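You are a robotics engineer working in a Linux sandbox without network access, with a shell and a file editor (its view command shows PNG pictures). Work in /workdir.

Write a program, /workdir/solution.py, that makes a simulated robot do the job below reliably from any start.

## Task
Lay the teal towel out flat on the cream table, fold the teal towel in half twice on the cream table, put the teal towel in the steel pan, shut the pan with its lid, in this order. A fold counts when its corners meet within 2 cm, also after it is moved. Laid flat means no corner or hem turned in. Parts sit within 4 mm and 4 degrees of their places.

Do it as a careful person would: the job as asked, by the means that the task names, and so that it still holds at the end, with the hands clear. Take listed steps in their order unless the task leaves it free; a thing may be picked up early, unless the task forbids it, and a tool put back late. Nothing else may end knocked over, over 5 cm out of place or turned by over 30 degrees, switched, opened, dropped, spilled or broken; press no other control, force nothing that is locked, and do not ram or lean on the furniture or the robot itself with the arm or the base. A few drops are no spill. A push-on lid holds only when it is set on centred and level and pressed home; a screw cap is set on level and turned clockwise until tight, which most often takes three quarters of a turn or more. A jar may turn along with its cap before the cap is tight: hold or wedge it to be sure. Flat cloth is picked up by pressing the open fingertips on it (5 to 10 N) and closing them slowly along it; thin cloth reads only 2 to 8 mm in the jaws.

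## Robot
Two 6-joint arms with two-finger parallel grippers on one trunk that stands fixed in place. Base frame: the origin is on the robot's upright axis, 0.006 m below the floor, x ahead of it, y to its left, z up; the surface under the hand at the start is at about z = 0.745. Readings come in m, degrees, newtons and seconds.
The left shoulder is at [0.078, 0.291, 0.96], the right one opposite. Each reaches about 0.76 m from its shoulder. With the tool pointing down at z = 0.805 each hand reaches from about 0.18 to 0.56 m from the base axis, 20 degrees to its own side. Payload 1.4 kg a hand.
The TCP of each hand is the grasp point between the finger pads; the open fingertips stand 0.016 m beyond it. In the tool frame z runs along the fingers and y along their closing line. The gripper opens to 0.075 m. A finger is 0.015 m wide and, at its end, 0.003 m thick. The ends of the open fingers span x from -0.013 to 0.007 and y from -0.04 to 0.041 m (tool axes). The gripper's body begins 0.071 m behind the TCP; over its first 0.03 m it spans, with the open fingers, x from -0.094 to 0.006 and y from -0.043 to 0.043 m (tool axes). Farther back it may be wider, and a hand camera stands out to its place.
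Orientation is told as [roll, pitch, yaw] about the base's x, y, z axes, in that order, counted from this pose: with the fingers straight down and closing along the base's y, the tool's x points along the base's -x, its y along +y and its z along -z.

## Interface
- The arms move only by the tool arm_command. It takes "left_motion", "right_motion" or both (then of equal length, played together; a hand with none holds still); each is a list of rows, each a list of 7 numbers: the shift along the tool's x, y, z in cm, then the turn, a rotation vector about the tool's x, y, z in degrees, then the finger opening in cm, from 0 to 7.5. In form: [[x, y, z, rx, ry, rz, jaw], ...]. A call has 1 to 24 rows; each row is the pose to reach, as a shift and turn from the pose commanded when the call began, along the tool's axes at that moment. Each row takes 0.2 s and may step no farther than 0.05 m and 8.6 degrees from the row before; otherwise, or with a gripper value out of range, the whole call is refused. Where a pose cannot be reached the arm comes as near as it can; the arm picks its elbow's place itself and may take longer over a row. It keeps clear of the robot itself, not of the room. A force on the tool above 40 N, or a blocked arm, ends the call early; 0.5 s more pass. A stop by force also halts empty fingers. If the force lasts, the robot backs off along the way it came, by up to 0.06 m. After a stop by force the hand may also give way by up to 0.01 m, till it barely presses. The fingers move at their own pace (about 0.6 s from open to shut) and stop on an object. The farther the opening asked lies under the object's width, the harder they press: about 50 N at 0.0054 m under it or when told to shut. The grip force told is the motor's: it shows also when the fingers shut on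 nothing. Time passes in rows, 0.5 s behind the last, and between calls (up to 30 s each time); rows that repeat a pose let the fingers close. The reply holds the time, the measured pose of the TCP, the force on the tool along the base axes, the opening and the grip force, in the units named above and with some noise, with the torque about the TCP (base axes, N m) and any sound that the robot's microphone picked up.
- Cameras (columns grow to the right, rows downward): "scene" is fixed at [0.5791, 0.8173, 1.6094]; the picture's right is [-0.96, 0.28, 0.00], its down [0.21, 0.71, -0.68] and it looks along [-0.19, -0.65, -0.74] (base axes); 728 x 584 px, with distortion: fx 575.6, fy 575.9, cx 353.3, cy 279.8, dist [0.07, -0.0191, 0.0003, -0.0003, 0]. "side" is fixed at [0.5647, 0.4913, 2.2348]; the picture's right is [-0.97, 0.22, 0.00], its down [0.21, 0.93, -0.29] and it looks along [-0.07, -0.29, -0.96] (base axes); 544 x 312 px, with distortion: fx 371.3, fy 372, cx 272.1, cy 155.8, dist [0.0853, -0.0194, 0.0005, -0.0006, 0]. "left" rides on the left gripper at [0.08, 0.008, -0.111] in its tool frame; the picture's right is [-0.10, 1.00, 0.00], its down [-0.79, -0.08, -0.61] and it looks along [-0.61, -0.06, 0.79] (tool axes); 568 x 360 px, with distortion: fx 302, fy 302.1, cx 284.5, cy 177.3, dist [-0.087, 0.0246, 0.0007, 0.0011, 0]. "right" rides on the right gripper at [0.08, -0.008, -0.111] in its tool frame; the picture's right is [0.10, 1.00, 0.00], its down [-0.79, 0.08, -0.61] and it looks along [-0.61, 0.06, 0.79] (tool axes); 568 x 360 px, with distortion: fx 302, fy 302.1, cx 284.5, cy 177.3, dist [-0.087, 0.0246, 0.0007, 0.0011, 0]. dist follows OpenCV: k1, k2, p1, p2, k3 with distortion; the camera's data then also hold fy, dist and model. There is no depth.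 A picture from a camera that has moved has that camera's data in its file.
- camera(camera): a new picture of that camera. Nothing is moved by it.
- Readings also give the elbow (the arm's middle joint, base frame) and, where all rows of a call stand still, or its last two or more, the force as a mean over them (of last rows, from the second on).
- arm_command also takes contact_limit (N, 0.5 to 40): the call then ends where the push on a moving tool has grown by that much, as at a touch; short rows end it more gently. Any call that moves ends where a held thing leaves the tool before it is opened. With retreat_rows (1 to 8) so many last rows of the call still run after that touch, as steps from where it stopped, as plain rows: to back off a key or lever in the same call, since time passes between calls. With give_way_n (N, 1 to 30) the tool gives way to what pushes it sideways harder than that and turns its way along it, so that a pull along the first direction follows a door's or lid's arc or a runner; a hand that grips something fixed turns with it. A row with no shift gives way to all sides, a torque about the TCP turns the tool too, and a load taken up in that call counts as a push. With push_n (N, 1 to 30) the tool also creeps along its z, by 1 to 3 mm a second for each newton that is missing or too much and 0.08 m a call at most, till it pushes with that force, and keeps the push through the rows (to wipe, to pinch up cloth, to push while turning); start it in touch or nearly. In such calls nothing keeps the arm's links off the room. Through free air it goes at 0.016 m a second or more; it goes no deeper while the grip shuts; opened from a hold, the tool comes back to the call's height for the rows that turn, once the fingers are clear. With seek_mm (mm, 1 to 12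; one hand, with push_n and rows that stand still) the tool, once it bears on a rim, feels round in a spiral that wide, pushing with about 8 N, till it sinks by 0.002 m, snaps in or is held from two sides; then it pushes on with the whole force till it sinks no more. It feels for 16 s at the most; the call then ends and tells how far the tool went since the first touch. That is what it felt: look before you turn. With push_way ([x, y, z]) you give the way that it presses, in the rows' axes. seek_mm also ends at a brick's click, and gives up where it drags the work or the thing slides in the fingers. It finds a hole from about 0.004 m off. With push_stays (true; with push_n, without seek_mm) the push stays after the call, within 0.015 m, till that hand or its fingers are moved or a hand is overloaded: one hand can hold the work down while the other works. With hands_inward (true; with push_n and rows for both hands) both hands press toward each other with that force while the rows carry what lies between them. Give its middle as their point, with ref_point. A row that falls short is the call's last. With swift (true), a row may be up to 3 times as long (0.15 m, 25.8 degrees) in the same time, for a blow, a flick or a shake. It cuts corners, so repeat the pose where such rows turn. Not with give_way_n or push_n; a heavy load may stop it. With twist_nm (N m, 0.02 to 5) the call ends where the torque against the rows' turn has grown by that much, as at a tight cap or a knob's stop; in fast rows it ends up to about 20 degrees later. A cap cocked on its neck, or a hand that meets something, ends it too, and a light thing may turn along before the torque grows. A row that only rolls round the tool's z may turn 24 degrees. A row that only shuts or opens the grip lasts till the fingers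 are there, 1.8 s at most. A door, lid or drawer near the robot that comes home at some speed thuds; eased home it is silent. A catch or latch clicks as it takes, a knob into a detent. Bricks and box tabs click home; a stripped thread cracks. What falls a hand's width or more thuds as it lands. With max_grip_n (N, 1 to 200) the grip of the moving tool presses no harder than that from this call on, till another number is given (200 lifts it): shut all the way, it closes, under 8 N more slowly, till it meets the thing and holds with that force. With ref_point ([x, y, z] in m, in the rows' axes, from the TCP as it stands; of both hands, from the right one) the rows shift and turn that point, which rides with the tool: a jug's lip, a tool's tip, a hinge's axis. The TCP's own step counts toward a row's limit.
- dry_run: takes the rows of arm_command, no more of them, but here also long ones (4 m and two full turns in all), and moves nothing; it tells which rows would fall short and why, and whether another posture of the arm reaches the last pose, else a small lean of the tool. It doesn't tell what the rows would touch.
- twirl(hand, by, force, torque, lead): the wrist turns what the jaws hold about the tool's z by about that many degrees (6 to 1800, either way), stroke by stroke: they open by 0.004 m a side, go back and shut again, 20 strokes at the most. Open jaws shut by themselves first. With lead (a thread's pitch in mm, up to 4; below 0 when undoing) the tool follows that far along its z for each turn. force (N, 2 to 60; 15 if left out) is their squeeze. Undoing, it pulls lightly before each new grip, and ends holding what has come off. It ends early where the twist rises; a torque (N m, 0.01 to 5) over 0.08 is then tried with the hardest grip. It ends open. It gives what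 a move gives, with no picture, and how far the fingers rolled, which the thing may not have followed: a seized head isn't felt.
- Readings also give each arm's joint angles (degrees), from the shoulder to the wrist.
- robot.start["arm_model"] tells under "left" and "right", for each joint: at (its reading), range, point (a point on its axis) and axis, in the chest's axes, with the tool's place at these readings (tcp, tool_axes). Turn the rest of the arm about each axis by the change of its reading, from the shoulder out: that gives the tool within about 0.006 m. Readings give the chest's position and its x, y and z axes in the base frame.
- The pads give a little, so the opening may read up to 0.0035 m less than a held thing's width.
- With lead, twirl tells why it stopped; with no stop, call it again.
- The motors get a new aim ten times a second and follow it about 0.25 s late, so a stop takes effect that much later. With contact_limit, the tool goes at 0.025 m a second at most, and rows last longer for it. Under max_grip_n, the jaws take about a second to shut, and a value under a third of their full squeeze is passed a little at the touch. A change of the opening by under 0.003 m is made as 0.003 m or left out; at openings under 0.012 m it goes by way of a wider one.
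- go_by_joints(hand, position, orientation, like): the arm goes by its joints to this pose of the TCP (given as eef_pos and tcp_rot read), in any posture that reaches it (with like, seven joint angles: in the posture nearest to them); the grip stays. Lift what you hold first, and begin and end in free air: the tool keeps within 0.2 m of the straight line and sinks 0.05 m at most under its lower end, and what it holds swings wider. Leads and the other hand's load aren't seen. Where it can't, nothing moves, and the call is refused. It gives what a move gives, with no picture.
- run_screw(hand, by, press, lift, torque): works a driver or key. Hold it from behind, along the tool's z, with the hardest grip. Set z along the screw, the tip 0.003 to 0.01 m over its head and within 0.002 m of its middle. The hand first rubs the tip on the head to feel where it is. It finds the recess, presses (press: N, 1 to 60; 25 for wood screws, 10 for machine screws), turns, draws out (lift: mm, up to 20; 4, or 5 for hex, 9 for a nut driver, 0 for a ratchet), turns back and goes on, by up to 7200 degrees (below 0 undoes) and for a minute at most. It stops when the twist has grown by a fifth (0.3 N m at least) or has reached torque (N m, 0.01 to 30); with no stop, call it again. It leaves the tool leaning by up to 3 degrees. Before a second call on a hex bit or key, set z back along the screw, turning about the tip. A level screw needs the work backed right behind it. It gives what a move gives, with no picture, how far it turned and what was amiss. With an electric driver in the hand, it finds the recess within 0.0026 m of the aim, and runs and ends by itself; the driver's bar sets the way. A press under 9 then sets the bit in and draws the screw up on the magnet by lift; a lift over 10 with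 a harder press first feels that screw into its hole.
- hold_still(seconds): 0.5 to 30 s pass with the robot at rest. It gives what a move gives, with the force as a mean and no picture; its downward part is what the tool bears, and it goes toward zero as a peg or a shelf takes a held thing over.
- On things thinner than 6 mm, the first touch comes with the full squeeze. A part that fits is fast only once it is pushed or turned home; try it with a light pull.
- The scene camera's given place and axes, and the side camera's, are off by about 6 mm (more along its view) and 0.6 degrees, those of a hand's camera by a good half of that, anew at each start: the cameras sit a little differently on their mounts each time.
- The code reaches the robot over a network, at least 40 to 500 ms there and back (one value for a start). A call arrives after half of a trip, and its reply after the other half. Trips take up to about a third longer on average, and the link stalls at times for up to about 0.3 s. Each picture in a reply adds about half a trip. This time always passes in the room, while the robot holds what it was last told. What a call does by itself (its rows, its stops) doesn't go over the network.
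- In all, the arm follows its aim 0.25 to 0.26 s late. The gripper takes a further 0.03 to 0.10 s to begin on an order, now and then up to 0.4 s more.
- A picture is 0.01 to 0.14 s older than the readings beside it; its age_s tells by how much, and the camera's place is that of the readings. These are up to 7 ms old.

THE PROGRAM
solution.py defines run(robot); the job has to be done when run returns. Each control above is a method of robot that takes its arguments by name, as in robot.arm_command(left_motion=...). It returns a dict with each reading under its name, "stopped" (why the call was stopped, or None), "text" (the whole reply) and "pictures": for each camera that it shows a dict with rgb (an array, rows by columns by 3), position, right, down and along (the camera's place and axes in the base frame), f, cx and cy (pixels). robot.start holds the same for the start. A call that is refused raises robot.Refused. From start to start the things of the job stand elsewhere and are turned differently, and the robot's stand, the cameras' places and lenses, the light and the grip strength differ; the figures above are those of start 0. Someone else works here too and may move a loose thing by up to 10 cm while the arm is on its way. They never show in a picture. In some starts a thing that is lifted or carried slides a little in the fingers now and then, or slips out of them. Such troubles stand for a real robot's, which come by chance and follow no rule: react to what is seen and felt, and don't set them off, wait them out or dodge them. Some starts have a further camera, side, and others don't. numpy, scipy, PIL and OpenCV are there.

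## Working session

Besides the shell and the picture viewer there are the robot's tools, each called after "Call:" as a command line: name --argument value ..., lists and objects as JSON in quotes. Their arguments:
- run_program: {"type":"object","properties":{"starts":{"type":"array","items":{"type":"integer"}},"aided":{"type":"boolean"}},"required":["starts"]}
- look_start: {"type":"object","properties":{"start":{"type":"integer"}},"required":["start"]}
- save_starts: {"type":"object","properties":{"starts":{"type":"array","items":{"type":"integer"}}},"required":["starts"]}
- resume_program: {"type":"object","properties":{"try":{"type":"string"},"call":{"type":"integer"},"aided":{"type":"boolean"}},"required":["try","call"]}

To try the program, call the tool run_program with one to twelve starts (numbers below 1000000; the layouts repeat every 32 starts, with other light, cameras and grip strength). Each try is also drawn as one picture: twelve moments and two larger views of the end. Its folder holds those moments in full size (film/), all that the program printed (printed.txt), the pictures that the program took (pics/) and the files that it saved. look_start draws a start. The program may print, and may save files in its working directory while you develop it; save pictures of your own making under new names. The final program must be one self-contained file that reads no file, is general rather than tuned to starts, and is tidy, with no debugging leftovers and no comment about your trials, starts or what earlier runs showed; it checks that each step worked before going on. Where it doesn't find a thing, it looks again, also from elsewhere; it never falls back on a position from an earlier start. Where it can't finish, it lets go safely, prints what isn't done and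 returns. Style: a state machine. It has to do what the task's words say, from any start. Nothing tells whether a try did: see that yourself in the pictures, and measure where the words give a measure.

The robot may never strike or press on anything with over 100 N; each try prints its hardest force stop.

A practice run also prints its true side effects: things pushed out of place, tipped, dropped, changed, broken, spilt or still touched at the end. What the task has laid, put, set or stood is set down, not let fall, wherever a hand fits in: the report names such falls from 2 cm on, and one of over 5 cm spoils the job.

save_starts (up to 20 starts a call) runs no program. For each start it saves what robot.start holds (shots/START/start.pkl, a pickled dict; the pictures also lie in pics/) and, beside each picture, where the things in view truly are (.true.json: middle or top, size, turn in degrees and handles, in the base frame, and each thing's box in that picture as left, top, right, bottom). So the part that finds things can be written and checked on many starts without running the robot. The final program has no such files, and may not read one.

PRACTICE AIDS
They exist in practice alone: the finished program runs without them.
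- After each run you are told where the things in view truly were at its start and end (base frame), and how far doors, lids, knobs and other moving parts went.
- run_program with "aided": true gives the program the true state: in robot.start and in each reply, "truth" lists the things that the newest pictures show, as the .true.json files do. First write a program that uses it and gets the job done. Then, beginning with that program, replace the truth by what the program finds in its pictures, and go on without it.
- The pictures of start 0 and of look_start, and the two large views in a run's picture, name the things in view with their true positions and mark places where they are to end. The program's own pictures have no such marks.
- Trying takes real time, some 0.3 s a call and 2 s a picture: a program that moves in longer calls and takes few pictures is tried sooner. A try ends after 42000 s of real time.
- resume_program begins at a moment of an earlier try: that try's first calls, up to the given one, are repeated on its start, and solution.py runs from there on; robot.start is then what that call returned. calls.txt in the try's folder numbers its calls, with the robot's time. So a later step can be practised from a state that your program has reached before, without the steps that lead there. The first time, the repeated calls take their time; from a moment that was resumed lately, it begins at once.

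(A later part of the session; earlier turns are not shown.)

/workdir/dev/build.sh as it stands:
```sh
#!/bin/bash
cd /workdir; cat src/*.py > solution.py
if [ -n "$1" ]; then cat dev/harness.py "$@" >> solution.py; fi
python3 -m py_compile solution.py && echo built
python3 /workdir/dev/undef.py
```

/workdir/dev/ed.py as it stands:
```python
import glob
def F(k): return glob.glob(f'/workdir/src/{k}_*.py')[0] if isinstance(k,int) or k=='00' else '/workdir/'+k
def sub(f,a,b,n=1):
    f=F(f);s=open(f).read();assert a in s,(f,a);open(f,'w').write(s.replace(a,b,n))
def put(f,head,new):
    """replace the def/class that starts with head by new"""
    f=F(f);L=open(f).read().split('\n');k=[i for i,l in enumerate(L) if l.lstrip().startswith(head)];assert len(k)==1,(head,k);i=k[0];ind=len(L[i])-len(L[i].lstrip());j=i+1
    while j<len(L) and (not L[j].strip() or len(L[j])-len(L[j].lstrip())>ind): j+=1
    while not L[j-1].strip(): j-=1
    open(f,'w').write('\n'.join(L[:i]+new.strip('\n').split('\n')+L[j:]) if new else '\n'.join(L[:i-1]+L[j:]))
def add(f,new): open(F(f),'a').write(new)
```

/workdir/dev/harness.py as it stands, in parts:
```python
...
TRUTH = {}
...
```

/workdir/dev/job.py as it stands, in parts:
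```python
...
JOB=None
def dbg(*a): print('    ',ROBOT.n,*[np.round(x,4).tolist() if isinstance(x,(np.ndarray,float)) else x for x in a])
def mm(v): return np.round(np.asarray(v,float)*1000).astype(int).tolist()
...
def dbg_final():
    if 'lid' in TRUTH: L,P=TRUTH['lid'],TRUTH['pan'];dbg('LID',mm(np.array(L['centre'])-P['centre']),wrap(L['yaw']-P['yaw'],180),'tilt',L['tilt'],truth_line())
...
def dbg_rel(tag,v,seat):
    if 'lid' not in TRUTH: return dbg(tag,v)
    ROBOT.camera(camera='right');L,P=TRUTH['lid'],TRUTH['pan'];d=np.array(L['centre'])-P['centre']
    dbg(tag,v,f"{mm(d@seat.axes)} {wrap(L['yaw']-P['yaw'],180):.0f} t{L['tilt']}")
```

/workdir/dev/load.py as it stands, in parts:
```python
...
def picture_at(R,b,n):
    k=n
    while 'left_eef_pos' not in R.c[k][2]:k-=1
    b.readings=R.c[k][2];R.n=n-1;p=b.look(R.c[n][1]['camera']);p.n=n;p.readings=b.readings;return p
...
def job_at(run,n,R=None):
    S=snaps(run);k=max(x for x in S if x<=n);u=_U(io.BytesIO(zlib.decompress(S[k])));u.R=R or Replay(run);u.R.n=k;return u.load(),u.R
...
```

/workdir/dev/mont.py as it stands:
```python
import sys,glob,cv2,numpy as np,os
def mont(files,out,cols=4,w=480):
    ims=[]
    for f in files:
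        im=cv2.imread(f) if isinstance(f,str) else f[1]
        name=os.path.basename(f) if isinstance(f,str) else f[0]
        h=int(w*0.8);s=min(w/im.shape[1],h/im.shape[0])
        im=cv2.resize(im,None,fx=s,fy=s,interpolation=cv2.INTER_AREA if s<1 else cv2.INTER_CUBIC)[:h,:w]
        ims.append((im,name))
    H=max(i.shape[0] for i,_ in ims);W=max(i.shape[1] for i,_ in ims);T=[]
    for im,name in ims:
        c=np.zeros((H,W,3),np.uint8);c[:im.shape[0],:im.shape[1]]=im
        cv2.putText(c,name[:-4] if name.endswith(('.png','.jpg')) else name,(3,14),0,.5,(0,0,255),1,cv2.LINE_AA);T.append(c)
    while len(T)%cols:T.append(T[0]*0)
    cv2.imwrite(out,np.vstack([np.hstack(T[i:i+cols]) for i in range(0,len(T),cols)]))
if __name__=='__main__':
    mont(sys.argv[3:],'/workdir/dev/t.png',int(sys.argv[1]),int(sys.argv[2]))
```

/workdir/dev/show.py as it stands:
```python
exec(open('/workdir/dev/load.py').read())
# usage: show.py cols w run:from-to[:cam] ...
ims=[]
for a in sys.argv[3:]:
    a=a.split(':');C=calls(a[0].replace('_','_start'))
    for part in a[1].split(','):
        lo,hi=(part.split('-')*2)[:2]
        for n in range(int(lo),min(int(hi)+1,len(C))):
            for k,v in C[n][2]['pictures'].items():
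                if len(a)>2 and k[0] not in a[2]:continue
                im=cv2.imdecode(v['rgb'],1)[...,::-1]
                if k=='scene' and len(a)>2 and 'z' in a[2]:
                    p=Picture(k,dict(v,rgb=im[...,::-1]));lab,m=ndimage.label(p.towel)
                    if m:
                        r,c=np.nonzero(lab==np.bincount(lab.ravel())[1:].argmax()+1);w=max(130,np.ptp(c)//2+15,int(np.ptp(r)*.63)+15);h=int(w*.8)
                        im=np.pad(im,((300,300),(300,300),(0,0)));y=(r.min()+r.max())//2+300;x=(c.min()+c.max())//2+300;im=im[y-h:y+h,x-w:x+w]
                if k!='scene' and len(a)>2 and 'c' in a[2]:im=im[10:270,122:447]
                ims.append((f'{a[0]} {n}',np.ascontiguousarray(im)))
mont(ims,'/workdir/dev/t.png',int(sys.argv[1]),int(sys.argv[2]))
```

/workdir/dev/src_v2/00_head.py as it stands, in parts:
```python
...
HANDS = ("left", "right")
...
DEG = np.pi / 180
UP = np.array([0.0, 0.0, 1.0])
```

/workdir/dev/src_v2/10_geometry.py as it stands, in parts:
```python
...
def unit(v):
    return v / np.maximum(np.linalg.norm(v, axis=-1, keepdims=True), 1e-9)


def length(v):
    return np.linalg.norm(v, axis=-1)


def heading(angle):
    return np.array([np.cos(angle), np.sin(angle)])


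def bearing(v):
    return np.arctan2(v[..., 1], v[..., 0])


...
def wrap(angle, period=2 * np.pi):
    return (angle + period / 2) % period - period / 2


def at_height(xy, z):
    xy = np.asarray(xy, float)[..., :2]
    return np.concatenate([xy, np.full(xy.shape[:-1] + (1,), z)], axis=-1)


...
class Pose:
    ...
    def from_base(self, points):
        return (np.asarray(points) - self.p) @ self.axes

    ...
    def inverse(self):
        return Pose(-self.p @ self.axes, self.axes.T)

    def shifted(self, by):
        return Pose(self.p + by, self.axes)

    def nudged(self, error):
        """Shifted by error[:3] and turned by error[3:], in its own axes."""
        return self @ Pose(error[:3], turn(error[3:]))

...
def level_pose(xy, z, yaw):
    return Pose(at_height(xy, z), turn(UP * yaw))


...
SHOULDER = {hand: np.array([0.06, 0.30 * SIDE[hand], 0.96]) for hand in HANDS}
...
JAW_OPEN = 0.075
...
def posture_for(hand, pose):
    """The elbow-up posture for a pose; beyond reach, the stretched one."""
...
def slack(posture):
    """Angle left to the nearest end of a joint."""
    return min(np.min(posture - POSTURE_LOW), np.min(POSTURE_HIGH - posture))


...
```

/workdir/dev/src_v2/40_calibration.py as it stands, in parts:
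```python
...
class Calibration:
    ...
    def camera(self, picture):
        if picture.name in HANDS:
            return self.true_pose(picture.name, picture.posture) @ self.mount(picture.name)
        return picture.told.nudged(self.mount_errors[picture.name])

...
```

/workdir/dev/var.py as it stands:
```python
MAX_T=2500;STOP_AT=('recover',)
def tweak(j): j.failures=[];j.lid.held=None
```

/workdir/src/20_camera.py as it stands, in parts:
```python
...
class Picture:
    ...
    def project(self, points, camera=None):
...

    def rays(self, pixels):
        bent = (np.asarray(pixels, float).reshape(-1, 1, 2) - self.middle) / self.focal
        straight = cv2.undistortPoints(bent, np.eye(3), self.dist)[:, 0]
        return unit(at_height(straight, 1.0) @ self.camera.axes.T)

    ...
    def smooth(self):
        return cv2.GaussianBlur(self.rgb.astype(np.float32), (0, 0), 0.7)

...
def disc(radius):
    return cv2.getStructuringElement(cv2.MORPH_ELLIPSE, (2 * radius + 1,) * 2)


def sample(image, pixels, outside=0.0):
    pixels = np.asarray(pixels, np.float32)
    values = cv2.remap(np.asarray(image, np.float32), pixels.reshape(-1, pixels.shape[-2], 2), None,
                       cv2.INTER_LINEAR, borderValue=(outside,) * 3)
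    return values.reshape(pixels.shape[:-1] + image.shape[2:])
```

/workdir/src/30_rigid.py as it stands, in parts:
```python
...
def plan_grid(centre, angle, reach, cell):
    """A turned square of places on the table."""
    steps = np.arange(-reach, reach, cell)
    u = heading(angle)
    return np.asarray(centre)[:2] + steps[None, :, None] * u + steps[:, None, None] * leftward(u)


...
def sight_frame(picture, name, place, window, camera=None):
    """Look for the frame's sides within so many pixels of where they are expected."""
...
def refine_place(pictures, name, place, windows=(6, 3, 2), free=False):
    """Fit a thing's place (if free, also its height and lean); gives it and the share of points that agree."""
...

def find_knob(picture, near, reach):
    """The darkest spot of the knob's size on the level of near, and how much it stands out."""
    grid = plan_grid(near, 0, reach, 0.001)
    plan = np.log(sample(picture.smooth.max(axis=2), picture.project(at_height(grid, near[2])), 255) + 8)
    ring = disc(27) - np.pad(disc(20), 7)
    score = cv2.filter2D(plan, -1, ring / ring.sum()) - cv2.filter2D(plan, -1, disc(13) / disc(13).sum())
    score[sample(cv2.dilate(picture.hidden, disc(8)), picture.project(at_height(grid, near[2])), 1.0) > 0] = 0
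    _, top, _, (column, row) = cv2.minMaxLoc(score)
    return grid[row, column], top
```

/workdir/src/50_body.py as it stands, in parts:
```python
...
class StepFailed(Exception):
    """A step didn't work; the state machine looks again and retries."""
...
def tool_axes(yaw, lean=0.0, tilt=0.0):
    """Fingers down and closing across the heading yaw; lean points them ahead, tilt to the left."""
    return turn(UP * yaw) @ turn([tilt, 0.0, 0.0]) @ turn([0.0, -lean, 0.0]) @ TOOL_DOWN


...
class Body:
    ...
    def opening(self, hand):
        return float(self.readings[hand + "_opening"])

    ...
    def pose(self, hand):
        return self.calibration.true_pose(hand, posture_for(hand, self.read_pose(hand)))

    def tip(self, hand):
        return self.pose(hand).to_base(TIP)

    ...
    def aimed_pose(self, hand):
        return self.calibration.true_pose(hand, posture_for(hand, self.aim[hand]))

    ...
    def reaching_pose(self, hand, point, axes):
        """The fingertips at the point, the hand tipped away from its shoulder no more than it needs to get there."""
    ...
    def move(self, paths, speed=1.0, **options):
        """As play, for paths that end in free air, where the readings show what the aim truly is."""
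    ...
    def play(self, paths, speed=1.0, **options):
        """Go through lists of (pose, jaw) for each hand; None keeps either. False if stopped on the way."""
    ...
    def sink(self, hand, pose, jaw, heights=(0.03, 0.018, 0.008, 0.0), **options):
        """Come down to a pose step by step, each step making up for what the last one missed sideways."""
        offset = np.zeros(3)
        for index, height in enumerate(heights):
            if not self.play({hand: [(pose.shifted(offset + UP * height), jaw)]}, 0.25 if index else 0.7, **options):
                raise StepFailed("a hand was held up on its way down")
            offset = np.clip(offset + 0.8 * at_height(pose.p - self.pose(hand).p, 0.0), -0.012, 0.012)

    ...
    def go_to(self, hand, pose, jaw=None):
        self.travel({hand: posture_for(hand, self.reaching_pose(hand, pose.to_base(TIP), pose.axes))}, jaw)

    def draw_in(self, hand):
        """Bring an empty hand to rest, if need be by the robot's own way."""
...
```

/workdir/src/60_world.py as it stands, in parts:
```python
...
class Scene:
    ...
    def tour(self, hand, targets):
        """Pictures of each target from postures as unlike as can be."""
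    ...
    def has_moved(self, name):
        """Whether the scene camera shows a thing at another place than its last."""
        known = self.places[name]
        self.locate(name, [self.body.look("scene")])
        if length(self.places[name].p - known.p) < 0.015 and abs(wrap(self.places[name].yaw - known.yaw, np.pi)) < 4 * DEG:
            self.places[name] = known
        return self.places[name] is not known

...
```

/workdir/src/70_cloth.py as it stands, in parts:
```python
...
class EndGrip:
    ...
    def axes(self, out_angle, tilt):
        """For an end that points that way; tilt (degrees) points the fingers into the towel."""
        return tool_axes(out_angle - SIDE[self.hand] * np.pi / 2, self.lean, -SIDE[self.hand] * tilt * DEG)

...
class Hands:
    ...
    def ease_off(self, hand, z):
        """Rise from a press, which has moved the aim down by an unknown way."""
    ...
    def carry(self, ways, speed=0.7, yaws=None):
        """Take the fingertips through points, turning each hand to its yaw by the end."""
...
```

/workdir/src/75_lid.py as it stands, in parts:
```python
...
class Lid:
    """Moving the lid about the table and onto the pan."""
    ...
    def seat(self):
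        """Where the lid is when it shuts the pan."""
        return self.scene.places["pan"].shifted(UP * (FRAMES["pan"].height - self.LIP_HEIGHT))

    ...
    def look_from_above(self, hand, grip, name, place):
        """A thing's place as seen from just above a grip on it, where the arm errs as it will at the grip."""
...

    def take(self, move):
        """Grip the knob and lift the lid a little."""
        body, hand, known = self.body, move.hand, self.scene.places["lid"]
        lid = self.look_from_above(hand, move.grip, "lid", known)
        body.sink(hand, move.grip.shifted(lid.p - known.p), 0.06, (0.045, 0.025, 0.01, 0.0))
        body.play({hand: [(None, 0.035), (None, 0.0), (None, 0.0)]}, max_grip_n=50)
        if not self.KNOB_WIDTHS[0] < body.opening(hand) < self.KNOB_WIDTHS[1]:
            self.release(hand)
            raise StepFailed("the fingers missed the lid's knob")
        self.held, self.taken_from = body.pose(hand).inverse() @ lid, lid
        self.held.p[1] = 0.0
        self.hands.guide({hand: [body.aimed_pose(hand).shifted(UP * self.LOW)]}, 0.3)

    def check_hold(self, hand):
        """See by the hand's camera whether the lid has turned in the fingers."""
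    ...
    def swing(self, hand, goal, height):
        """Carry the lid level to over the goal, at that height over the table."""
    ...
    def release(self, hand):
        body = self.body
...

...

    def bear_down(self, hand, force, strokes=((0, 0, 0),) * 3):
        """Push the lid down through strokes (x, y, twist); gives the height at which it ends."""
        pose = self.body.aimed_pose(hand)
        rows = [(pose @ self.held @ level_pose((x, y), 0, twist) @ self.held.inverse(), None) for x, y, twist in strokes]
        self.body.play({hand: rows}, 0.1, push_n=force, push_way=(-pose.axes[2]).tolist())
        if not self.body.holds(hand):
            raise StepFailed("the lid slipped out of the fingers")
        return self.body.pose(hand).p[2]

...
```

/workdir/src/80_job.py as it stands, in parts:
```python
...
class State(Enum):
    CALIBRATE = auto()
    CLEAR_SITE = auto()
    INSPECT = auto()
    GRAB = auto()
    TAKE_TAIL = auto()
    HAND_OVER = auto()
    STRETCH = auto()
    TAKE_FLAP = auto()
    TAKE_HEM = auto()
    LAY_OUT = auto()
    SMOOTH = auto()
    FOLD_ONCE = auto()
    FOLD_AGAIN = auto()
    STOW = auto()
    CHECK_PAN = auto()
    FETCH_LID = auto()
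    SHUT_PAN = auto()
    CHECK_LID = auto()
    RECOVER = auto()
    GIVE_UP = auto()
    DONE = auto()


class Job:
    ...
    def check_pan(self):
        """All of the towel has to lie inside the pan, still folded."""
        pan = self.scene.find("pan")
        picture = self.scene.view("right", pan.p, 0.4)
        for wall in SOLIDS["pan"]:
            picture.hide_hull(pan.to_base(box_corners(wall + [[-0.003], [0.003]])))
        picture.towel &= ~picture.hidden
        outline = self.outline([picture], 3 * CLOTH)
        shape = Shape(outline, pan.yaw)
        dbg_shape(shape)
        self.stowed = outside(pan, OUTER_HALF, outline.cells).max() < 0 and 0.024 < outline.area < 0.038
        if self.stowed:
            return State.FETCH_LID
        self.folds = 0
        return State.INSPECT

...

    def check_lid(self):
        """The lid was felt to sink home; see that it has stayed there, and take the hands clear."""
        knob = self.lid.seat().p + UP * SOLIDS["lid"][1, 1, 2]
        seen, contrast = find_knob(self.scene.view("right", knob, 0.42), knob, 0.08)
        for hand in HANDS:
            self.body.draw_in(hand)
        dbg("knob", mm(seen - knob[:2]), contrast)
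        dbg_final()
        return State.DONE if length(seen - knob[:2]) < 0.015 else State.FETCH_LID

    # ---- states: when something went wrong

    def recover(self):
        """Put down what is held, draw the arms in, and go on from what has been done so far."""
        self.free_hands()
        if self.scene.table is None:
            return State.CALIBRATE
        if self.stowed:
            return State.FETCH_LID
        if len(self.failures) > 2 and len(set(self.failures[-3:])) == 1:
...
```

```bash
cd /workdir && cat > dev/t26.py <<'E'
exec(open('/workdir/dev/load.py').read())
run='042_start10';job,R=job_at(run,1);b=job.body;pan=job.scene.places['pan']
txt=open(f'/workdir/runs/{run}/log.txt').read()
p0=picture_at(R,b,22);L=R.truth['lid'];ref=b.pose('right');tl=level_pose(L['centre'],L['centre'][2]-.02,L['yaw']*DEG)
l0,_=refine_place([p0],'lid',tl,(14,8,4,3),free=True);held=ref.inverse()@l0;up=ref.axes.T@UP
s0=sight_frame(p0,'lid',l0,5)
for m in list(re.finditer(r'(\d+) sunk (.*)',txt))[:14]:
    n=int(m.group(1));p=picture_at(R,b,n);q=b.pose('right');L,P=R.truth['lid'],R.truth['pan']
    l,_=refine_place([p],'lid',q@held,(8,4,3),free=True);r=R.c[n-1][2]
    print(n,np.round((np.array(L['centre'])-P['centre'])@pan.axes*1000),L['tilt'],'hand',np.round((q.axes@up)@pan.axes/DEG,1)[:2],'in hand',np.round((l.axes[:,2]-(q@held).axes[:,2])@pan.axes/DEG,1)[:2],'F',np.round(r['right_wrist_force']@pan.axes),'T',np.round(r['right_torque']@pan.axes,2),'read',np.round(pan.from_base(q.p)[:2]*1000))
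print(R.c[29][2]['text'][:400])
E
python3 dev/t26.py
```

```text
30 [ 9. -0. 46.] 2 hand [0.3 1.3] in hand [-2.7 -0.8] F [3. 3. 1.] T [-0.15 -0.02 -0.09] read [3. 4.]
38 [-6.  5. 50.] 1 hand [1.7 0.5] in hand [-0.6 -0.6] F [6. 4. 2.] T [-0.17  0.19 -0.11] read [-11.   9.]
46 [ 6. -1. 46.] 2 hand [0.2 1.1] in hand [-3.7  0.5] F [6. 4. 1.] T [-0.16  0.02 -0.14] read [3. 0.]
54 [-0. 15. 46.] 2 hand [ 2.2 -0. ] in hand [-2.4 -0.9] F [7. 3. 0.] T [ 0.29  0.36 -0.09] read [-5. 18.]
62 [15.  0. 46.] 2 hand [1.1 1.9] in hand [-3.8 -1.2] F [2. 2. 1.] T [-0.15  0.11 -0.14] read [9. 2.]
70 [-7.  1. 46.] 2 hand [1.7 0.3] in hand [-0.2  1.4] F [4. 3. 1.] T [ 0.02  0.19 -0.14] read [-11.   3.]
78 [-1. 17. 46.] 2 hand [ 0.6 -0.1] in hand [-0.7 -0.8] F [4. 4. 2.] T [ 0.01  0.13 -0.11] read [-6. 19.]
86 [10. -7. 50.] 0 hand [1.4 1.7] in hand [-1.9 -0.9] F [3. 1. 1.] T [-0.01  0.09 -0.02] read [ 5. -5.]
94 [11.  9. 50.] 0 hand [1.3 1.7] in hand [-1.9 -1.3] F [3. 1. 2.] T [ 0.05  0.12 -0.12] read [ 6. 11.]
102 [-13.   6.  50.] 1 hand [1.5 1. ] in hand [ 0.4 -2.1] F [4. 2. 0.] T [-0.11  0.14 -0.18] read [-18.   8.]
110 [  5. -14.  50.] 0 hand [1.3 1.8] in hand [-3.3  0.4] F [7. 4. 2.] T [-0.15  0.12 -0.2 ] read [  0. -11.]
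118 [-0. 18. 46.] 2 hand [2.3 1.1] in hand [-2.3 -2.4] F [4. 1. 2.] T [ 0.11  0.26 -0.14] read [-5. 21.]
126 [20. -0. 46.] 2 hand [0.5 2.1] in hand [-3.  -1.7] F [2. 2. 1.] T [-0.34 -0.   -0.08] read [16.  2.]
134 [-14.  -1.  46.] 2 hand [1.8 0.8] in hand [ 0.5 -0.2] F [3. 2. 2.] T [ 0.03  0.12 -0.22] read [-18.   3.]
t: 1201.0
left_eef_pos: [0.2249, 0.4399, 1.0229]
left_tcp_rot: [-0.6, -6.7, 43.7]
left_wrist_force: [0.9, -0.2, -0.3]
left_torque: [0.01, 0.0, 0.02]
left_opening: 0.0749
left_gripper_force: 0.1
left_joint angles: [-41.1, -8.0, 0.0, 101.4, 79.8, 89.7, 2.6]
left_elbow: [0.0469, 0.2889, 1.2211]
right_eef_pos: [0.4492, -0.3613, 0.829]
right_tcp_rot: [0.0, 2.2, -15.8]
right_wrist_force: [-3.9, 0.4, 0.6
```

```bash
cd /workdir && cat > dev/exp_l.py <<'E'

import random as _rnd
def rel():
    ROBOT.camera(camera='right');L,P=TRUTH['lid'],TRUTH['pan'];d=np.array(L['centre'])-P['centre'];u=JOB.goal.axes
    return f"{mm(d@u)}{wrap(L['yaw']-P['yaw'],180):.0f}".replace(' ','')
def shut(self, move):
    body, scene, hand = self.body, self.scene, move.hand
    self.take(move);JOB.goal=move.goal;grip=self.held.inverse()
    self.swing(hand, move.goal, self.HIGH)
    R=_rnd.Random(SEED);H=np.array([.016,.009,.003])
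    body.sink(hand, move.goal@level_pose((0,0),0,12*DEG)@grip, None, H);on_rim=self.bear_down(hand,3)
    for trial in range(TRIALS):
        V={k:v[trial%len(v)] for k,v in VS.items()};p0=np.array(TRUTH['pan']['centre'])
        off=np.array([R.uniform(-1,1)*.006,R.uniform(-1,1)*.006,0,0,0,R.uniform(-1,1)*2*DEG]);seat=move.goal.nudged(off)
        sg=V['sg'];way=sg*seat.axes[:,1]
        def z(): return f'z{1000*(on_rim-body.pose(hand).p[2]):.1f}'
        self.hands.ease_off(hand,on_rim+.012)
        body.sink(hand, seat.shifted(-.018*way)@grip, None, H);self.bear_down(hand,3);out=[rel()+z()]
        for k in range(3):
            zig=[(.016*np.sin(a),0,2.5*DEG*np.sin((3+k)*a)) for a in np.arange(1,17)*np.pi/8]
            s=on_rim-self.bear_down(hand,3,zig)
            if s>.003:break
        out.append(f'{k}:'+rel()+z())
        for k in range(8):
            was=body.pose(hand).p;self.bear_down(hand,3,[(0,sg*.006,0)])
            if k>1 and (body.pose(hand).p-was)@way<.002:break
        out.append(f'{k}:'+rel()+z()+f' pre{mm((body.aimed_pose(hand).p-body.pose(hand).p)@way)}')
        was=body.pose(hand).p;tr=[]
        for k in range(25):
            body.play({hand:[(body.aimed_pose(hand).shifted(UP*.0015),None)]})
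            d=(body.pose(hand).p-was)@way;s=on_rim-body.pose(hand).p[2];tr.append(f'{d*1000:.0f}/{s*1000:.1f}')
            if d>.0035 or s<.0015:break
        out.append(f'{k}:{tr[-2:]}'+rel()+z())
        self.bear_down(hand,3,[(0,0,0)]*5);out.append(rel()+z())
        dbg(sg,' > '.join(out),'pan',mm(TRUTH['pan']['centre']-p0))
        self.bear_down(hand,3,[(0,-sg*(body.aimed_pose(hand).p-body.pose(hand).p)@way,0)])
    raise StepFailed("end")
Lid.shut=shut
E
echo "MAX_T=2500;STOP_AT=('recover',);SEED=1;TRIALS=10;VS=dict(sg=[1,-1])
def tweak(j): j.failures=[];j.lid.held=None" > dev/var.py; dev/build.sh dev/var.py dev/snap.py dev/job.py dev/exp_l.py
```

```text
built
undefined set() set() unused {'rays'}
```

Call:
resume_program --try "039_start10" --call 714 --aided true

```text
start 10: the program ran to its end; ended at 1526 s after 366 calls; force stops 0; side effects: towel lid is still touched; picture: runs/043_start10/film.png
truly, at the start (base frame, m): teal towel middle [0.51, 0.039, 0.767], its own corners [[0.606, 0.085, 0.748], [0.495, -0.044, 0.747], [0.572, -0.012, 0.768], [0.417, 0.159, 0.747]], 25% lying open; cream table top [0.615, 0.056, 0.744], turned -96.0 degrees; steel pan top [0.453, -0.368, 0.748], turned -48.0 degrees; steel pan middle [0.453, -0.368, 0.774], turned -48.0 degrees; clear pan lid middle [0.645, 0.416, 0.764], turned -63.0 degrees
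truly, at the end (base frame, m): teal towel middle [0.473, -0.37, 0.76], its own corners [[0.429, -0.483, 0.751], [0.429, -0.478, 0.771], [0.431, -0.487, 0.765], [0.425, -0.48, 0.76]], 26% lying open; cream table top [0.615, 0.056, 0.744], turned -96.0 degrees; steel pan top [0.446, -0.369, 0.748], turned -46.0 degrees; steel pan middle [0.446, -0.369, 0.774], turned -46.0 degrees; clear pan lid middle [0.448, -0.369, 0.819], turned -46.0 degrees
```

```bash
cd /workdir && d=$(ls -d runs/* | tail -1); echo $d; head -16 $d/log.txt | tail -13| cut -c1-220
```

```text
runs/043_start10
     48 1 [2,-16,50]1z0.4 > 0:[-1,-17,46]1z3.7 > 7:[-1,1,42]0z7.9 pre19 > 8:['2/7.5', '4/6.7'][0,1,43]0z6.7 > [0,1,42]0z7.6 pan [-9, -11, 0]
     84 -1 [3,1,49]-2z0.6 > 0:[-1,1,42]0z8.0 > 7:[1,-2,42]0z8.9 pre18 > 13:['3/6.2', '4/5.4'][1,-1,45]0z5.4 > [0,-1,42]0z8.2 pan [17, 22, 0]
     117 1 [5,-2,50]-1z0.1 > 0:[-1,-1,42]0z8.9 > 2:[1,1,42]0z8.4 pre11 > 15:['1/3.2', '1/1.4'][1,1,49]0z1.4 > [1,1,46]0z3.9 pan [0, 0, 0]
     154 -1 [-5,32,53]1z-2.8 > 0:[-3,36,47]1z3.7 > 7:[-1,-2,42]0z8.3 pre11 > 14:['1/2.7', '1/1.3'][-2,-2,49]0z1.3 > [-1,-2,46]0z3.9 pan [1, -1, 0]
     187 1 [5,-14,51]1z-1.0 > 0:[2,-17,46]0z4.4 > 5:[1,2,42]0z8.2 pre16 > 12:['3/4.7', '4/3.5'][1,1,46]0z3.5 > [1,1,43]0z7.6 pan [-6, -3, 0]
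     229 -1 [5,17,50]2z0.5 > 1:[-1,17,46]1z4.0 > 7:[1,-1,42]0z9.1 pre14 > 18:['1/2.1', '1/1.2'][1,-2,49]0z1.2 > [1,-1,45]0z6.2 pan [7, 10, 0]
     263 1 [3,-8,51]-3z-0.3 > 1:[0,-12,46]0z4.5 > 7:[1,1,42]0z8.5 pre19 > 10:['3/7.5', '4/6.9'][1,1,43]0z6.9 > [1,1,42]0z8.8 pan [-15, -12, 0]
     297 -1 [-2,19,49]1z1.4 > 0:[-2,19,46]1z4.4 > 5:[1,-1,44]0z6.6 pre11 > 13:['1/2.1', '1/1.4'][1,-2,49]0z1.4 > [1,-2,49]0z1.9 pan [1, -1, 0]
     333 1 [-6,-23,53]-1z-2.8 > 0:[0,-28,46]0z4.3 > 6:[-1,1,42]0z8.5 pre13 > 14:['3/1.6', '9/-1.9'][0,9,52]0z-1.9 > [-1,12,47]0z4.0 pan [-3, -4, 0]
     365 -1 [-7,7,52]1z-1.7 > 0:[-1,6,46]1z4.2 > 2:[0,-1,44]1z7.4 pre9 > 14:['1/1.9', '1/0.7'][-1,-3,50]0z0.7 > [-1,-3,48]0z2.5 pan [0, -1, 0]
   FAILED at 366 shut:2252 < shut_pan:2042
SHUT_PAN: end
366 stop at recover
```

```bash
cd /workdir && python3 - <<'E'
exec(open('/workdir/dev/ed.py').read())
s=open(F(75)).read();s=s[:s.index('    def shut(self')]
s+='''    def rest(self, hand, place):
        """Set the lid on the pan's rim, over that place; gives the height at which it rests."""
        self.body.sink(hand, place @ self.held.inverse(), None, self.LIP_HEIGHT + np.array([0.012, 0.004, -0.004]))
        return self.bear_down(hand, 3, [(0, 0, 0)] * 7)

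    def slide_home(self, hand, seat, way, on_rim):
        """From short of its seat, rub the lid sideways until its lip sinks between the long walls; then slide it along."""
        self.hands.ease_off(hand, on_rim + 0.012)
        sunk = on_rim - self.rest(hand, seat @ level_pose((0, -way * 0.016), 0, 0))
        for beat in (3, 4, 5, 6):
            if sunk < 0.003:
                sunk = on_rim - self.bear_down(hand, 3, [((0.011 + 0.002 * beat) * np.sin(phase), 0, beat * DEG * np.sin(beat * phase))
                                                         for phase in np.arange(1, 17) * np.pi / 8])
                dbg_rel("rub", sunk, seat)
        for step in range(12):
            if sunk < 0.0063:
                sunk = on_rim - self.bear_down(hand, 3, [(0.002 * (-1) ** step, way * 0.002, 0), (0, way * 0.004, 0)])
        dbg_rel("slid", sunk, seat)
        strain = (self.body.aimed_pose(hand).p - self.body.pose(hand).p) @ seat.axes
        self.bear_down(hand, 15, [(*-strain[:2], 0)] * 6)
        sunk = on_rim - self.bear_down(hand, 3, [(0, 0, 0)] * 6)
        dbg_rel("pressed", sunk, seat)
        return 0.0065 < sunk < 0.013

    def shut(self, move):
        """Rest the lid askew on the pan to feel the height of the rim, then work it in until it is lower by its lip."""
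        hand = move.hand
        seat = self.look_from_above(hand, move.goal @ self.scene.places["lid"].inverse() @ move.grip, "pan", move.goal)
        self.take(move)
        if self.scene.has_moved("pan"):
            raise StepFailed("the pan has been moved")
        self.swing(hand, seat, self.HIGH)
        on_rim = self.rest(hand, max((seat @ level_pose((0, 0), 0, twist * DEG) for twist in (-12, 12)),
                                     key=lambda place: slack(posture_for(hand, place @ self.held.inverse()))))
        self.check_hold(hand)
        if not any(self.slide_home(hand, seat, way, on_rim) for way in (1, -1, 1, -1)):
            raise StepFailed("the lid didn't sink into the pan")
        self.release(hand)
'''
s=s.replace('def bear_down(self, hand, force, strokes=((0, 0, 0),) * 3):','def bear_down(self, hand, force, strokes):')
open(F(75),'w').write(s)
put(20,'def rays','')
E
echo "MAX_T=2500;STOP_AT=('recover',)
def tweak(j): j.failures=[];j.lid.held=None" > dev/var.py; dev/build.sh dev/var.py dev/snap.py dev/job.py
```

```text
built
undefined set() set() unused set()
```

Call:
resume_program --try "039_start10" --call 714 --aided true

```text
start 10: the program ran to its end; ended at 1249 s after 57 calls; force stops 0; side effects: none; picture: runs/044_start10/film.png
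truly, at the start (base frame, m): teal towel middle [0.51, 0.039, 0.767], its own corners [[0.606, 0.085, 0.748], [0.495, -0.044, 0.747], [0.572, -0.012, 0.768], [0.417, 0.159, 0.747]], 25% lying open; cream table top [0.615, 0.056, 0.744], turned -96.0 degrees; steel pan top [0.453, -0.368, 0.748], turned -48.0 degrees; steel pan middle [0.453, -0.368, 0.774], turned -48.0 degrees; clear pan lid middle [0.645, 0.416, 0.764], turned -63.0 degrees
truly, at the end (base frame, m): teal towel middle [0.479, -0.37, 0.76], its own corners [[0.43, -0.481, 0.751], [0.43, -0.477, 0.771], [0.431, -0.485, 0.766], [0.426, -0.478, 0.76]], 26% lying open; cream table top [0.615, 0.056, 0.744], turned -96.0 degrees; steel pan top [0.452, -0.368, 0.748], turned -48.0 degrees; steel pan middle [0.452, -0.368, 0.774], turned -48.0 degrees; clear pan lid middle [0.452, -0.367, 0.816], turned -48.0 degrees
```

```bash
cd /workdir && d=$(ls -d runs/* | tail -1); echo $d; head -28 $d/log.txt | cut -c1-200; cat dev/brief.py
```

```text
runs/044_start10
1 t1161 SHUT_PAN 
     4 locate right True 0.62 moved 1 pan err [2, -1, -2] 0.4
     6 locate right True 0.67 moved 6 pan err [-2, -6, -2] 0.4
     8 locate right True 0.65 moved 6 lid err [4, -4, -2] -0.2
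     22 in_hand lid err [-1, -7, 0] 0.1 tilt 0.7/0 share 0.84 z 61 guess lid err [3, -8, -5] -0.3
     30 rub 0.0037 [0, -13, 46] -1 t2
     38 slid 0.0075 [1, 2, 42] 0 t0
     41 pressed 0.0084 [1, 2, 42] 0 t0
44 t1220 CHECK_LID 
     48 knob [79, -62] 0.5485
     48 LID [0, 1, 42] 0.0 tilt 0 GAP 9 [[1, -1, 9], [-3, 2, 18], [2, -5, 24], [1, 3, 29]] at [429, -480]
48 t1230 FETCH_LID 
     50 locate left True 0.73 moved 413 lid err [29, -29, -54] 0.0
50 t1235 SHUT_PAN 
     53 locate right True 0.61 moved 3 pan err [-1, -3, -2] 0.1
     55 locate right True 0.74 moved 2 pan err [-3, -3, -2] 1.2
     57 locate right True 0.74 moved 86 lid err [65, 49, -54] -89.7
   FAILED at 57 look_from_above:1525 < take:1531 < shut:1626 < shut_pan:2047
SHUT_PAN: the lid has been moved
57 stop at recover
real 82 cpu 3
import sys,glob,re
AB=dict(CALIBRATE='cal',CLEAR_SITE='cs',INSPECT='I',GRAB='G',TAKE_TAIL='t',HAND_OVER='h',STRETCH='S',TAKE_FLAP='flap',TAKE_HEM='hem',LAY_OUT='L',SMOOTH='sm',FOLD_ONCE='F1',FOLD_AGAIN='F2',RECOVER='')
for f in sorted(glob.glob(f'/workdir/runs/{sys.argv[1]}_*/log.txt'),key=lambda f:int(f.split('start')[1].split('/')[0])):
    o=[]
    for l in open(f):
        m=re.match(r'(\d+) t(\d+) ([A-Z_]+)',l)
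        if m:o.append(AB.get(m[3],m[3].lower())+('@'+m[1] if m[3] in('FOLD_ONCE','FOLD_AGAIN','STOW','SHUT_PAN','LAY_OUT') else ''))
        elif ' shape ' in l:
            t=l.split('| ')[1].strip();o[-1]+='('+(t.split()[1] if t.startswith(('open','GAP')) else t.split(' at')[0][5:].replace(' ','') if t else l.split('area ')[1].split()[0])+')'
        elif ' span ' in l:o[-1]+=l.split()[-1][1:4]
        elif 'FAILED' in l:o.append('!'+l.split()[2]+':'+l.split()[3].split(':')[0])
        elif ' laid ' in l and 'GAP' in l:o[-1]+='('+l.split()[4]+')'
        elif ' LID ' in l:o.append(re.sub(r' \[\[.*','',l.split('LID')[1].strip()))
        elif 'Error' in l:o.append(l.strip())
    print(f.split('start')[1].split('/')[0]+':',*[x for x in o if x])
```

```bash
cd /workdir && python3 - <<'E'
exec(open('/workdir/dev/ed.py').read())
put(30,'def find_knob','''
def knob_scores(picture, points):
    """For a level grid of 2 mm cells: by how much a disc of the knob's size is darker than all sides of it."""
    pixels = picture.project(points)
    plan = sample(np.where(picture.hidden, np.nan, np.log(picture.smooth.max(axis=2) + 8)), pixels, np.nan)
    patches = ndimage.uniform_filter(np.nan_to_num(plan, nan=5.5), 5)
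    around = np.min([np.roll(patches, np.round(14 * heading(angle)).astype(int), (0, 1))
                     for angle in np.arange(0, 360, 20) * DEG], axis=0)
    inside = cv2.filter2D(np.nan_to_num(plan, nan=5.5), -1, disc(7) / disc(7).sum())
    return np.where(np.isnan(plan), 0.1, np.tanh(around - inside))


def find_knob(pictures, centre, heights):
    """The top of the lid's knob, near the centre and at one of these heights; None if the pictures agree on none."""
    grid, best = plan_grid(centre, 0, 0.28, 0.002), (0.25, None)
    for z in heights:
        _, top, _, (column, row) = cv2.minMaxLoc(np.mean([knob_scores(p, at_height(grid, z)) for p in pictures], axis=0))
        if top > best[0]:
            best = (top, at_height(grid[row, column], z))
    dbg("knob", *best)
    return best[1]
''')
sub(75,'''    def bear_down(''','''    def knob_over_pan(self):
        """The knob's place if the lid lies on the pan or leans on it, else None."""
        pan = self.scene.places["pan"]
        knob = find_knob(self.scene.tour("right", [(pan.p, 3)]), pan.p, pan.p[2] + np.arange(0.03, 0.115, 0.005))
        return knob if knob is not None and knob[2] > pan.p[2] + 0.048 else None

    def take_off(self, knob, spot):
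        """Take a lid that lies askew to this spot of the table, which sets it level."""
        body, hand = self.body, "right"
        grip = body.reaching_pose(hand, knob - 0.018 * UP, tool_axes(bearing(knob - SHOULDER[hand])))
        body.go_to(hand, grip.shifted(0.1 * UP), JAW_OPEN)
        self.grasp(hand, grip)
        self.held, self.taken_from = None, None
        high = self.scene.table_z + 0.15
        self.hands.carry({hand: [at_height(knob, high), at_height(spot, high), at_height(spot, self.scene.table_z + 0.014)]}, 0.3)
        self.scene.places["lid"] = level_pose(spot, self.scene.table_z, 0)
        self.release(hand)

    def bear_down(''')
sub(75,'''        body.sink(hand, move.grip.shifted(lid.p - known.p), 0.06, (0.045, 0.025, 0.01, 0.0))
        body.play({hand: [(None, 0.035), (None, 0.0), (None, 0.0)]}, max_grip_n=50)
        if not self.KNOB_WIDTHS[0] < body.opening(hand) < self.KNOB_WIDTHS[1]:
            self.release(hand)
            raise StepFailed("the fingers missed the lid's knob")
''','''        self.grasp(hand, move.grip.shifted(lid.p - known.p))
''')
sub(75,'''    def take(self''','''    def grasp(self, hand, grip):
        body = self.body
        body.sink(hand, grip, 0.065, (0.045, 0.025, 0.01, 0.0))
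        body.play({hand: [(None, 0.035), (None, 0.0), (None, 0.0)]}, max_grip_n=50)
        if not self.KNOB_WIDTHS[0] < body.opening(hand) < self.KNOB_WIDTHS[1]:
            self.release(hand)
            raise StepFailed("the fingers missed the lid's knob")

    def take(self''')
put(80,'def check_lid','''
    def check_lid(self):
        """The lid was felt to sink home; see that it has stayed there, and take the hands clear."""
        knob = self.lid.knob_over_pan()
        dbg_final()
        if knob is None or length((knob - self.scene.places["pan"].p)[:2]) > 0.025:
            return State.FREE_LID
        for hand in HANDS:
            self.body.draw_in(hand)
        return State.DONE

    def free_lid(self):
        """If the lid has come to lie on the pan without being seated, take it back to the table."""
        knob = self.lid.knob_over_pan()
        if knob is not None:
            pan = self.scene.places["pan"].p
            self.lid.take_off(knob, pan + 0.39 * unit(at_height([0.4, 0.1] - pan[:2], 0)))
        return State.FETCH_LID
''')
sub(80,'    RECOVER = auto()','    FREE_LID = auto()\n    RECOVER = auto()')
sub(80,'''        if self.stowed:
            return State.FETCH_LID
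        if len''','''        if self.stowed:
            return State.FREE_LID
        if len''')
E
cat > dev/var.py <<'E'
MAX_T=2500;STOP_AT=('recover',)
def tweak(j): j.failures=[];j.lid.held=None
def after(job,name,nxt):
    if name=='check_lid' and job.visits[State.CHECK_LID]<4:
        k=job.visits[State.CHECK_LID]
        if k>1:
            c=np.array(TRUTH['lid']['centre'])+UP*.015;b=job.body;g=b.reaching_pose('right',c-.018*UP,tool_axes(0));b.go_to('right',g.shifted(.1*UP),JAW_OPEN);job.lid.grasp('right',g)
            d=job.scene.places['pan'].axes[:,0];d=d*np.sign(d[1])*[0,0,.05,.13][k]
            job.hands.carry({'right':[b.tip('right')+UP*.025,b.tip('right')+d+UP*.025,b.tip('right')+d+UP*.01]},.3);job.lid.release('right');ROBOT.camera(camera='right');dbg_final()
        return State.FREE_LID
    return nxt
E
dev/build.sh dev/var.py dev/snap.py dev/job.py
```

```text
built
undefined set() set() unused set()
```

Call:
resume_program --try "039_start10" --call 714 --aided true

```text
start 10: the program ran to its end; ended at 1651 s after 299 calls; force stops 0; side effects: none; picture: runs/045_start10/film.png
truly, at the start (base frame, m): teal towel middle [0.51, 0.039, 0.767], its own corners [[0.606, 0.085, 0.748], [0.495, -0.044, 0.747], [0.572, -0.012, 0.768], [0.417, 0.159, 0.747]], 25% lying open; cream table top [0.615, 0.056, 0.744], turned -96.0 degrees; steel pan top [0.453, -0.368, 0.748], turned -48.0 degrees; steel pan middle [0.453, -0.368, 0.774], turned -48.0 degrees; clear pan lid middle [0.645, 0.416, 0.764], turned -63.0 degrees
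truly, at the end (base frame, m): teal towel middle [0.477, -0.371, 0.76], its own corners [[0.428, -0.482, 0.751], [0.428, -0.477, 0.77], [0.429, -0.486, 0.765], [0.423, -0.479, 0.759]], 26% lying open; cream table top [0.615, 0.056, 0.744], turned -96.0 degrees; steel pan top [0.451, -0.369, 0.748], turned -48.0 degrees; steel pan middle [0.451, -0.369, 0.774], turned -48.0 degrees; clear pan lid middle [0.449, -0.369, 0.816], turned -49.0 degrees
```

```bash
cd /workdir && d=$(ls -d runs/* | tail -1); echo $d; grep -v 'pan err' $d/log.txt | head -70 | sed 's/ GAP.*//; s/  */ /g' | cut -c1-130 | tr '\n' ';'
```

```text
runs/045_start10
1 t1161 SHUT_PAN ; 8 locate right True 0.63 moved 7 lid err [5, -3, -2] -0.3; 22 in_hand lid err [-1, -7, 0] 0.7 tilt 0.9/0 share 0.87 z 61 guess lid err [4, -8, -5] -0.1; 30 rub 0.0035 [1, -14, 46] 0 t2; 38 slid 0.0077 [1, 1, 42] 0 t0; 41 pressed 0.0084 [1, 1, 42] 0 t0;44 t1220 CHECK_LID ; 50 knob 0.3436 [0.4552, -0.3733, 0.8075]; 50 LID [-1, 1, 42] 0.0 tilt 0;52 t1237 FREE_LID ; 58 knob 0.3388 [0.4552, -0.3733, 0.8075];69 t1271 FETCH_LID ; 71 locate left True 0.89 moved 2 lid err [-1, -3, -2] -0.4;71 t1277 SHUT_PAN ; 78 locate right True 0.70 moved 6 lid err [4, -5, -2] -0.5; 92 in_hand lid err [0, -7, 1] 0.5 tilt 1.2/0 share 0.88 z 62 guess lid err [4, -4, -4] -0.0; 100 rub 0.0038 [0, -12, 46] -1 t2; 107 slid 0.0069 [0, 1, 43] 0 t0; 110 pressed 0.0083 [1, 1, 42] 0 t0;113 t1338 CHECK_LID ; 120 knob 0.3023 [0.4906, -0.3538, 0.8525]; 120 LID [-1, 1, 42] 0.0 tilt 0; 131 LID [-31, 37, 47] 0.0 tilt 3;131 t1368 FREE_LID ; 138 knob 0.3305 [0.4206, -0.3358, 0.8225];149 t1406 FETCH_LID ; 151 locate left True 0.89 moved 5 lid err [-5, -4, -2] 0.3;151 t1409 SHUT_PAN ; 158 locate right False 0.67 moved 0 lid err [-5, -4, -2] 0.3; 160 locate left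 True 0.81 moved 2 lid err [-4, -5, -2] 0.1; 175 in_hand lid err [-1, -9, 0] 0.9 tilt 1.2/0 share 1.00 z 62 guess lid err [-5, -5, -4] 0.0; 183 rub 0.0037 [-1, -19, 46] 0 t2; 191 slid 0.0072 [-1, 1, 43] 0 t0; 194 pressed 0.0083 [-1, 1, 42] 0 t0;197 t1473 CHECK_LID ; 204 knob 0.25 None; 204 LID [0, -2, 42] 0.0 tilt 0; 215 LID [-146, 138, 20] 6.0 tilt 17;215 t1509 FREE_LID ; 222 knob 0.3193 [0.3071, -0.238, 0.8125];233 t1550 FETCH_LID ; 235 locate left True 0.88 moved 6 lid err [-3, -5, -2] 0.5;235 t1553 SHUT_PAN ; 242 locate right True 0.52 moved 7 lid err [3, -3, -2] 1.0; 256 in_hand lid err [0, -6, 1] 1.3 tilt 1.3/0 share 0.91 z 63 guess lid err [3, -3, -4] 1.7; 264 rub 0.004 [-1, -11, 46] -1 t2; 271 slid 0.0065 [1, 2, 43] 0 t0; 274 pressed 0.0087 [1, 2, 42] 0 t0;277 t1614 CHECK_LID ; 284 knob 0.3216 [0.6024, -0.565, 0.8275]; 284 LID [-2, 0, 42] -1.0 tilt 0;284 t1626 FREE_LID ; 290 knob 0.3199 [0.5924, -0.553, 0.8475]; FAILED at 299 grasp:1545 < take_off:1615 < free_lid:2099;FREE_LID: the fingers missed the lid's knob;299 stop at recover;real 410 cpu 17;
```

```bash
cd /workdir && python3 dev/show.py 3 480 045_10:45-50,198-204,278-284
```

```text
(no output)
```

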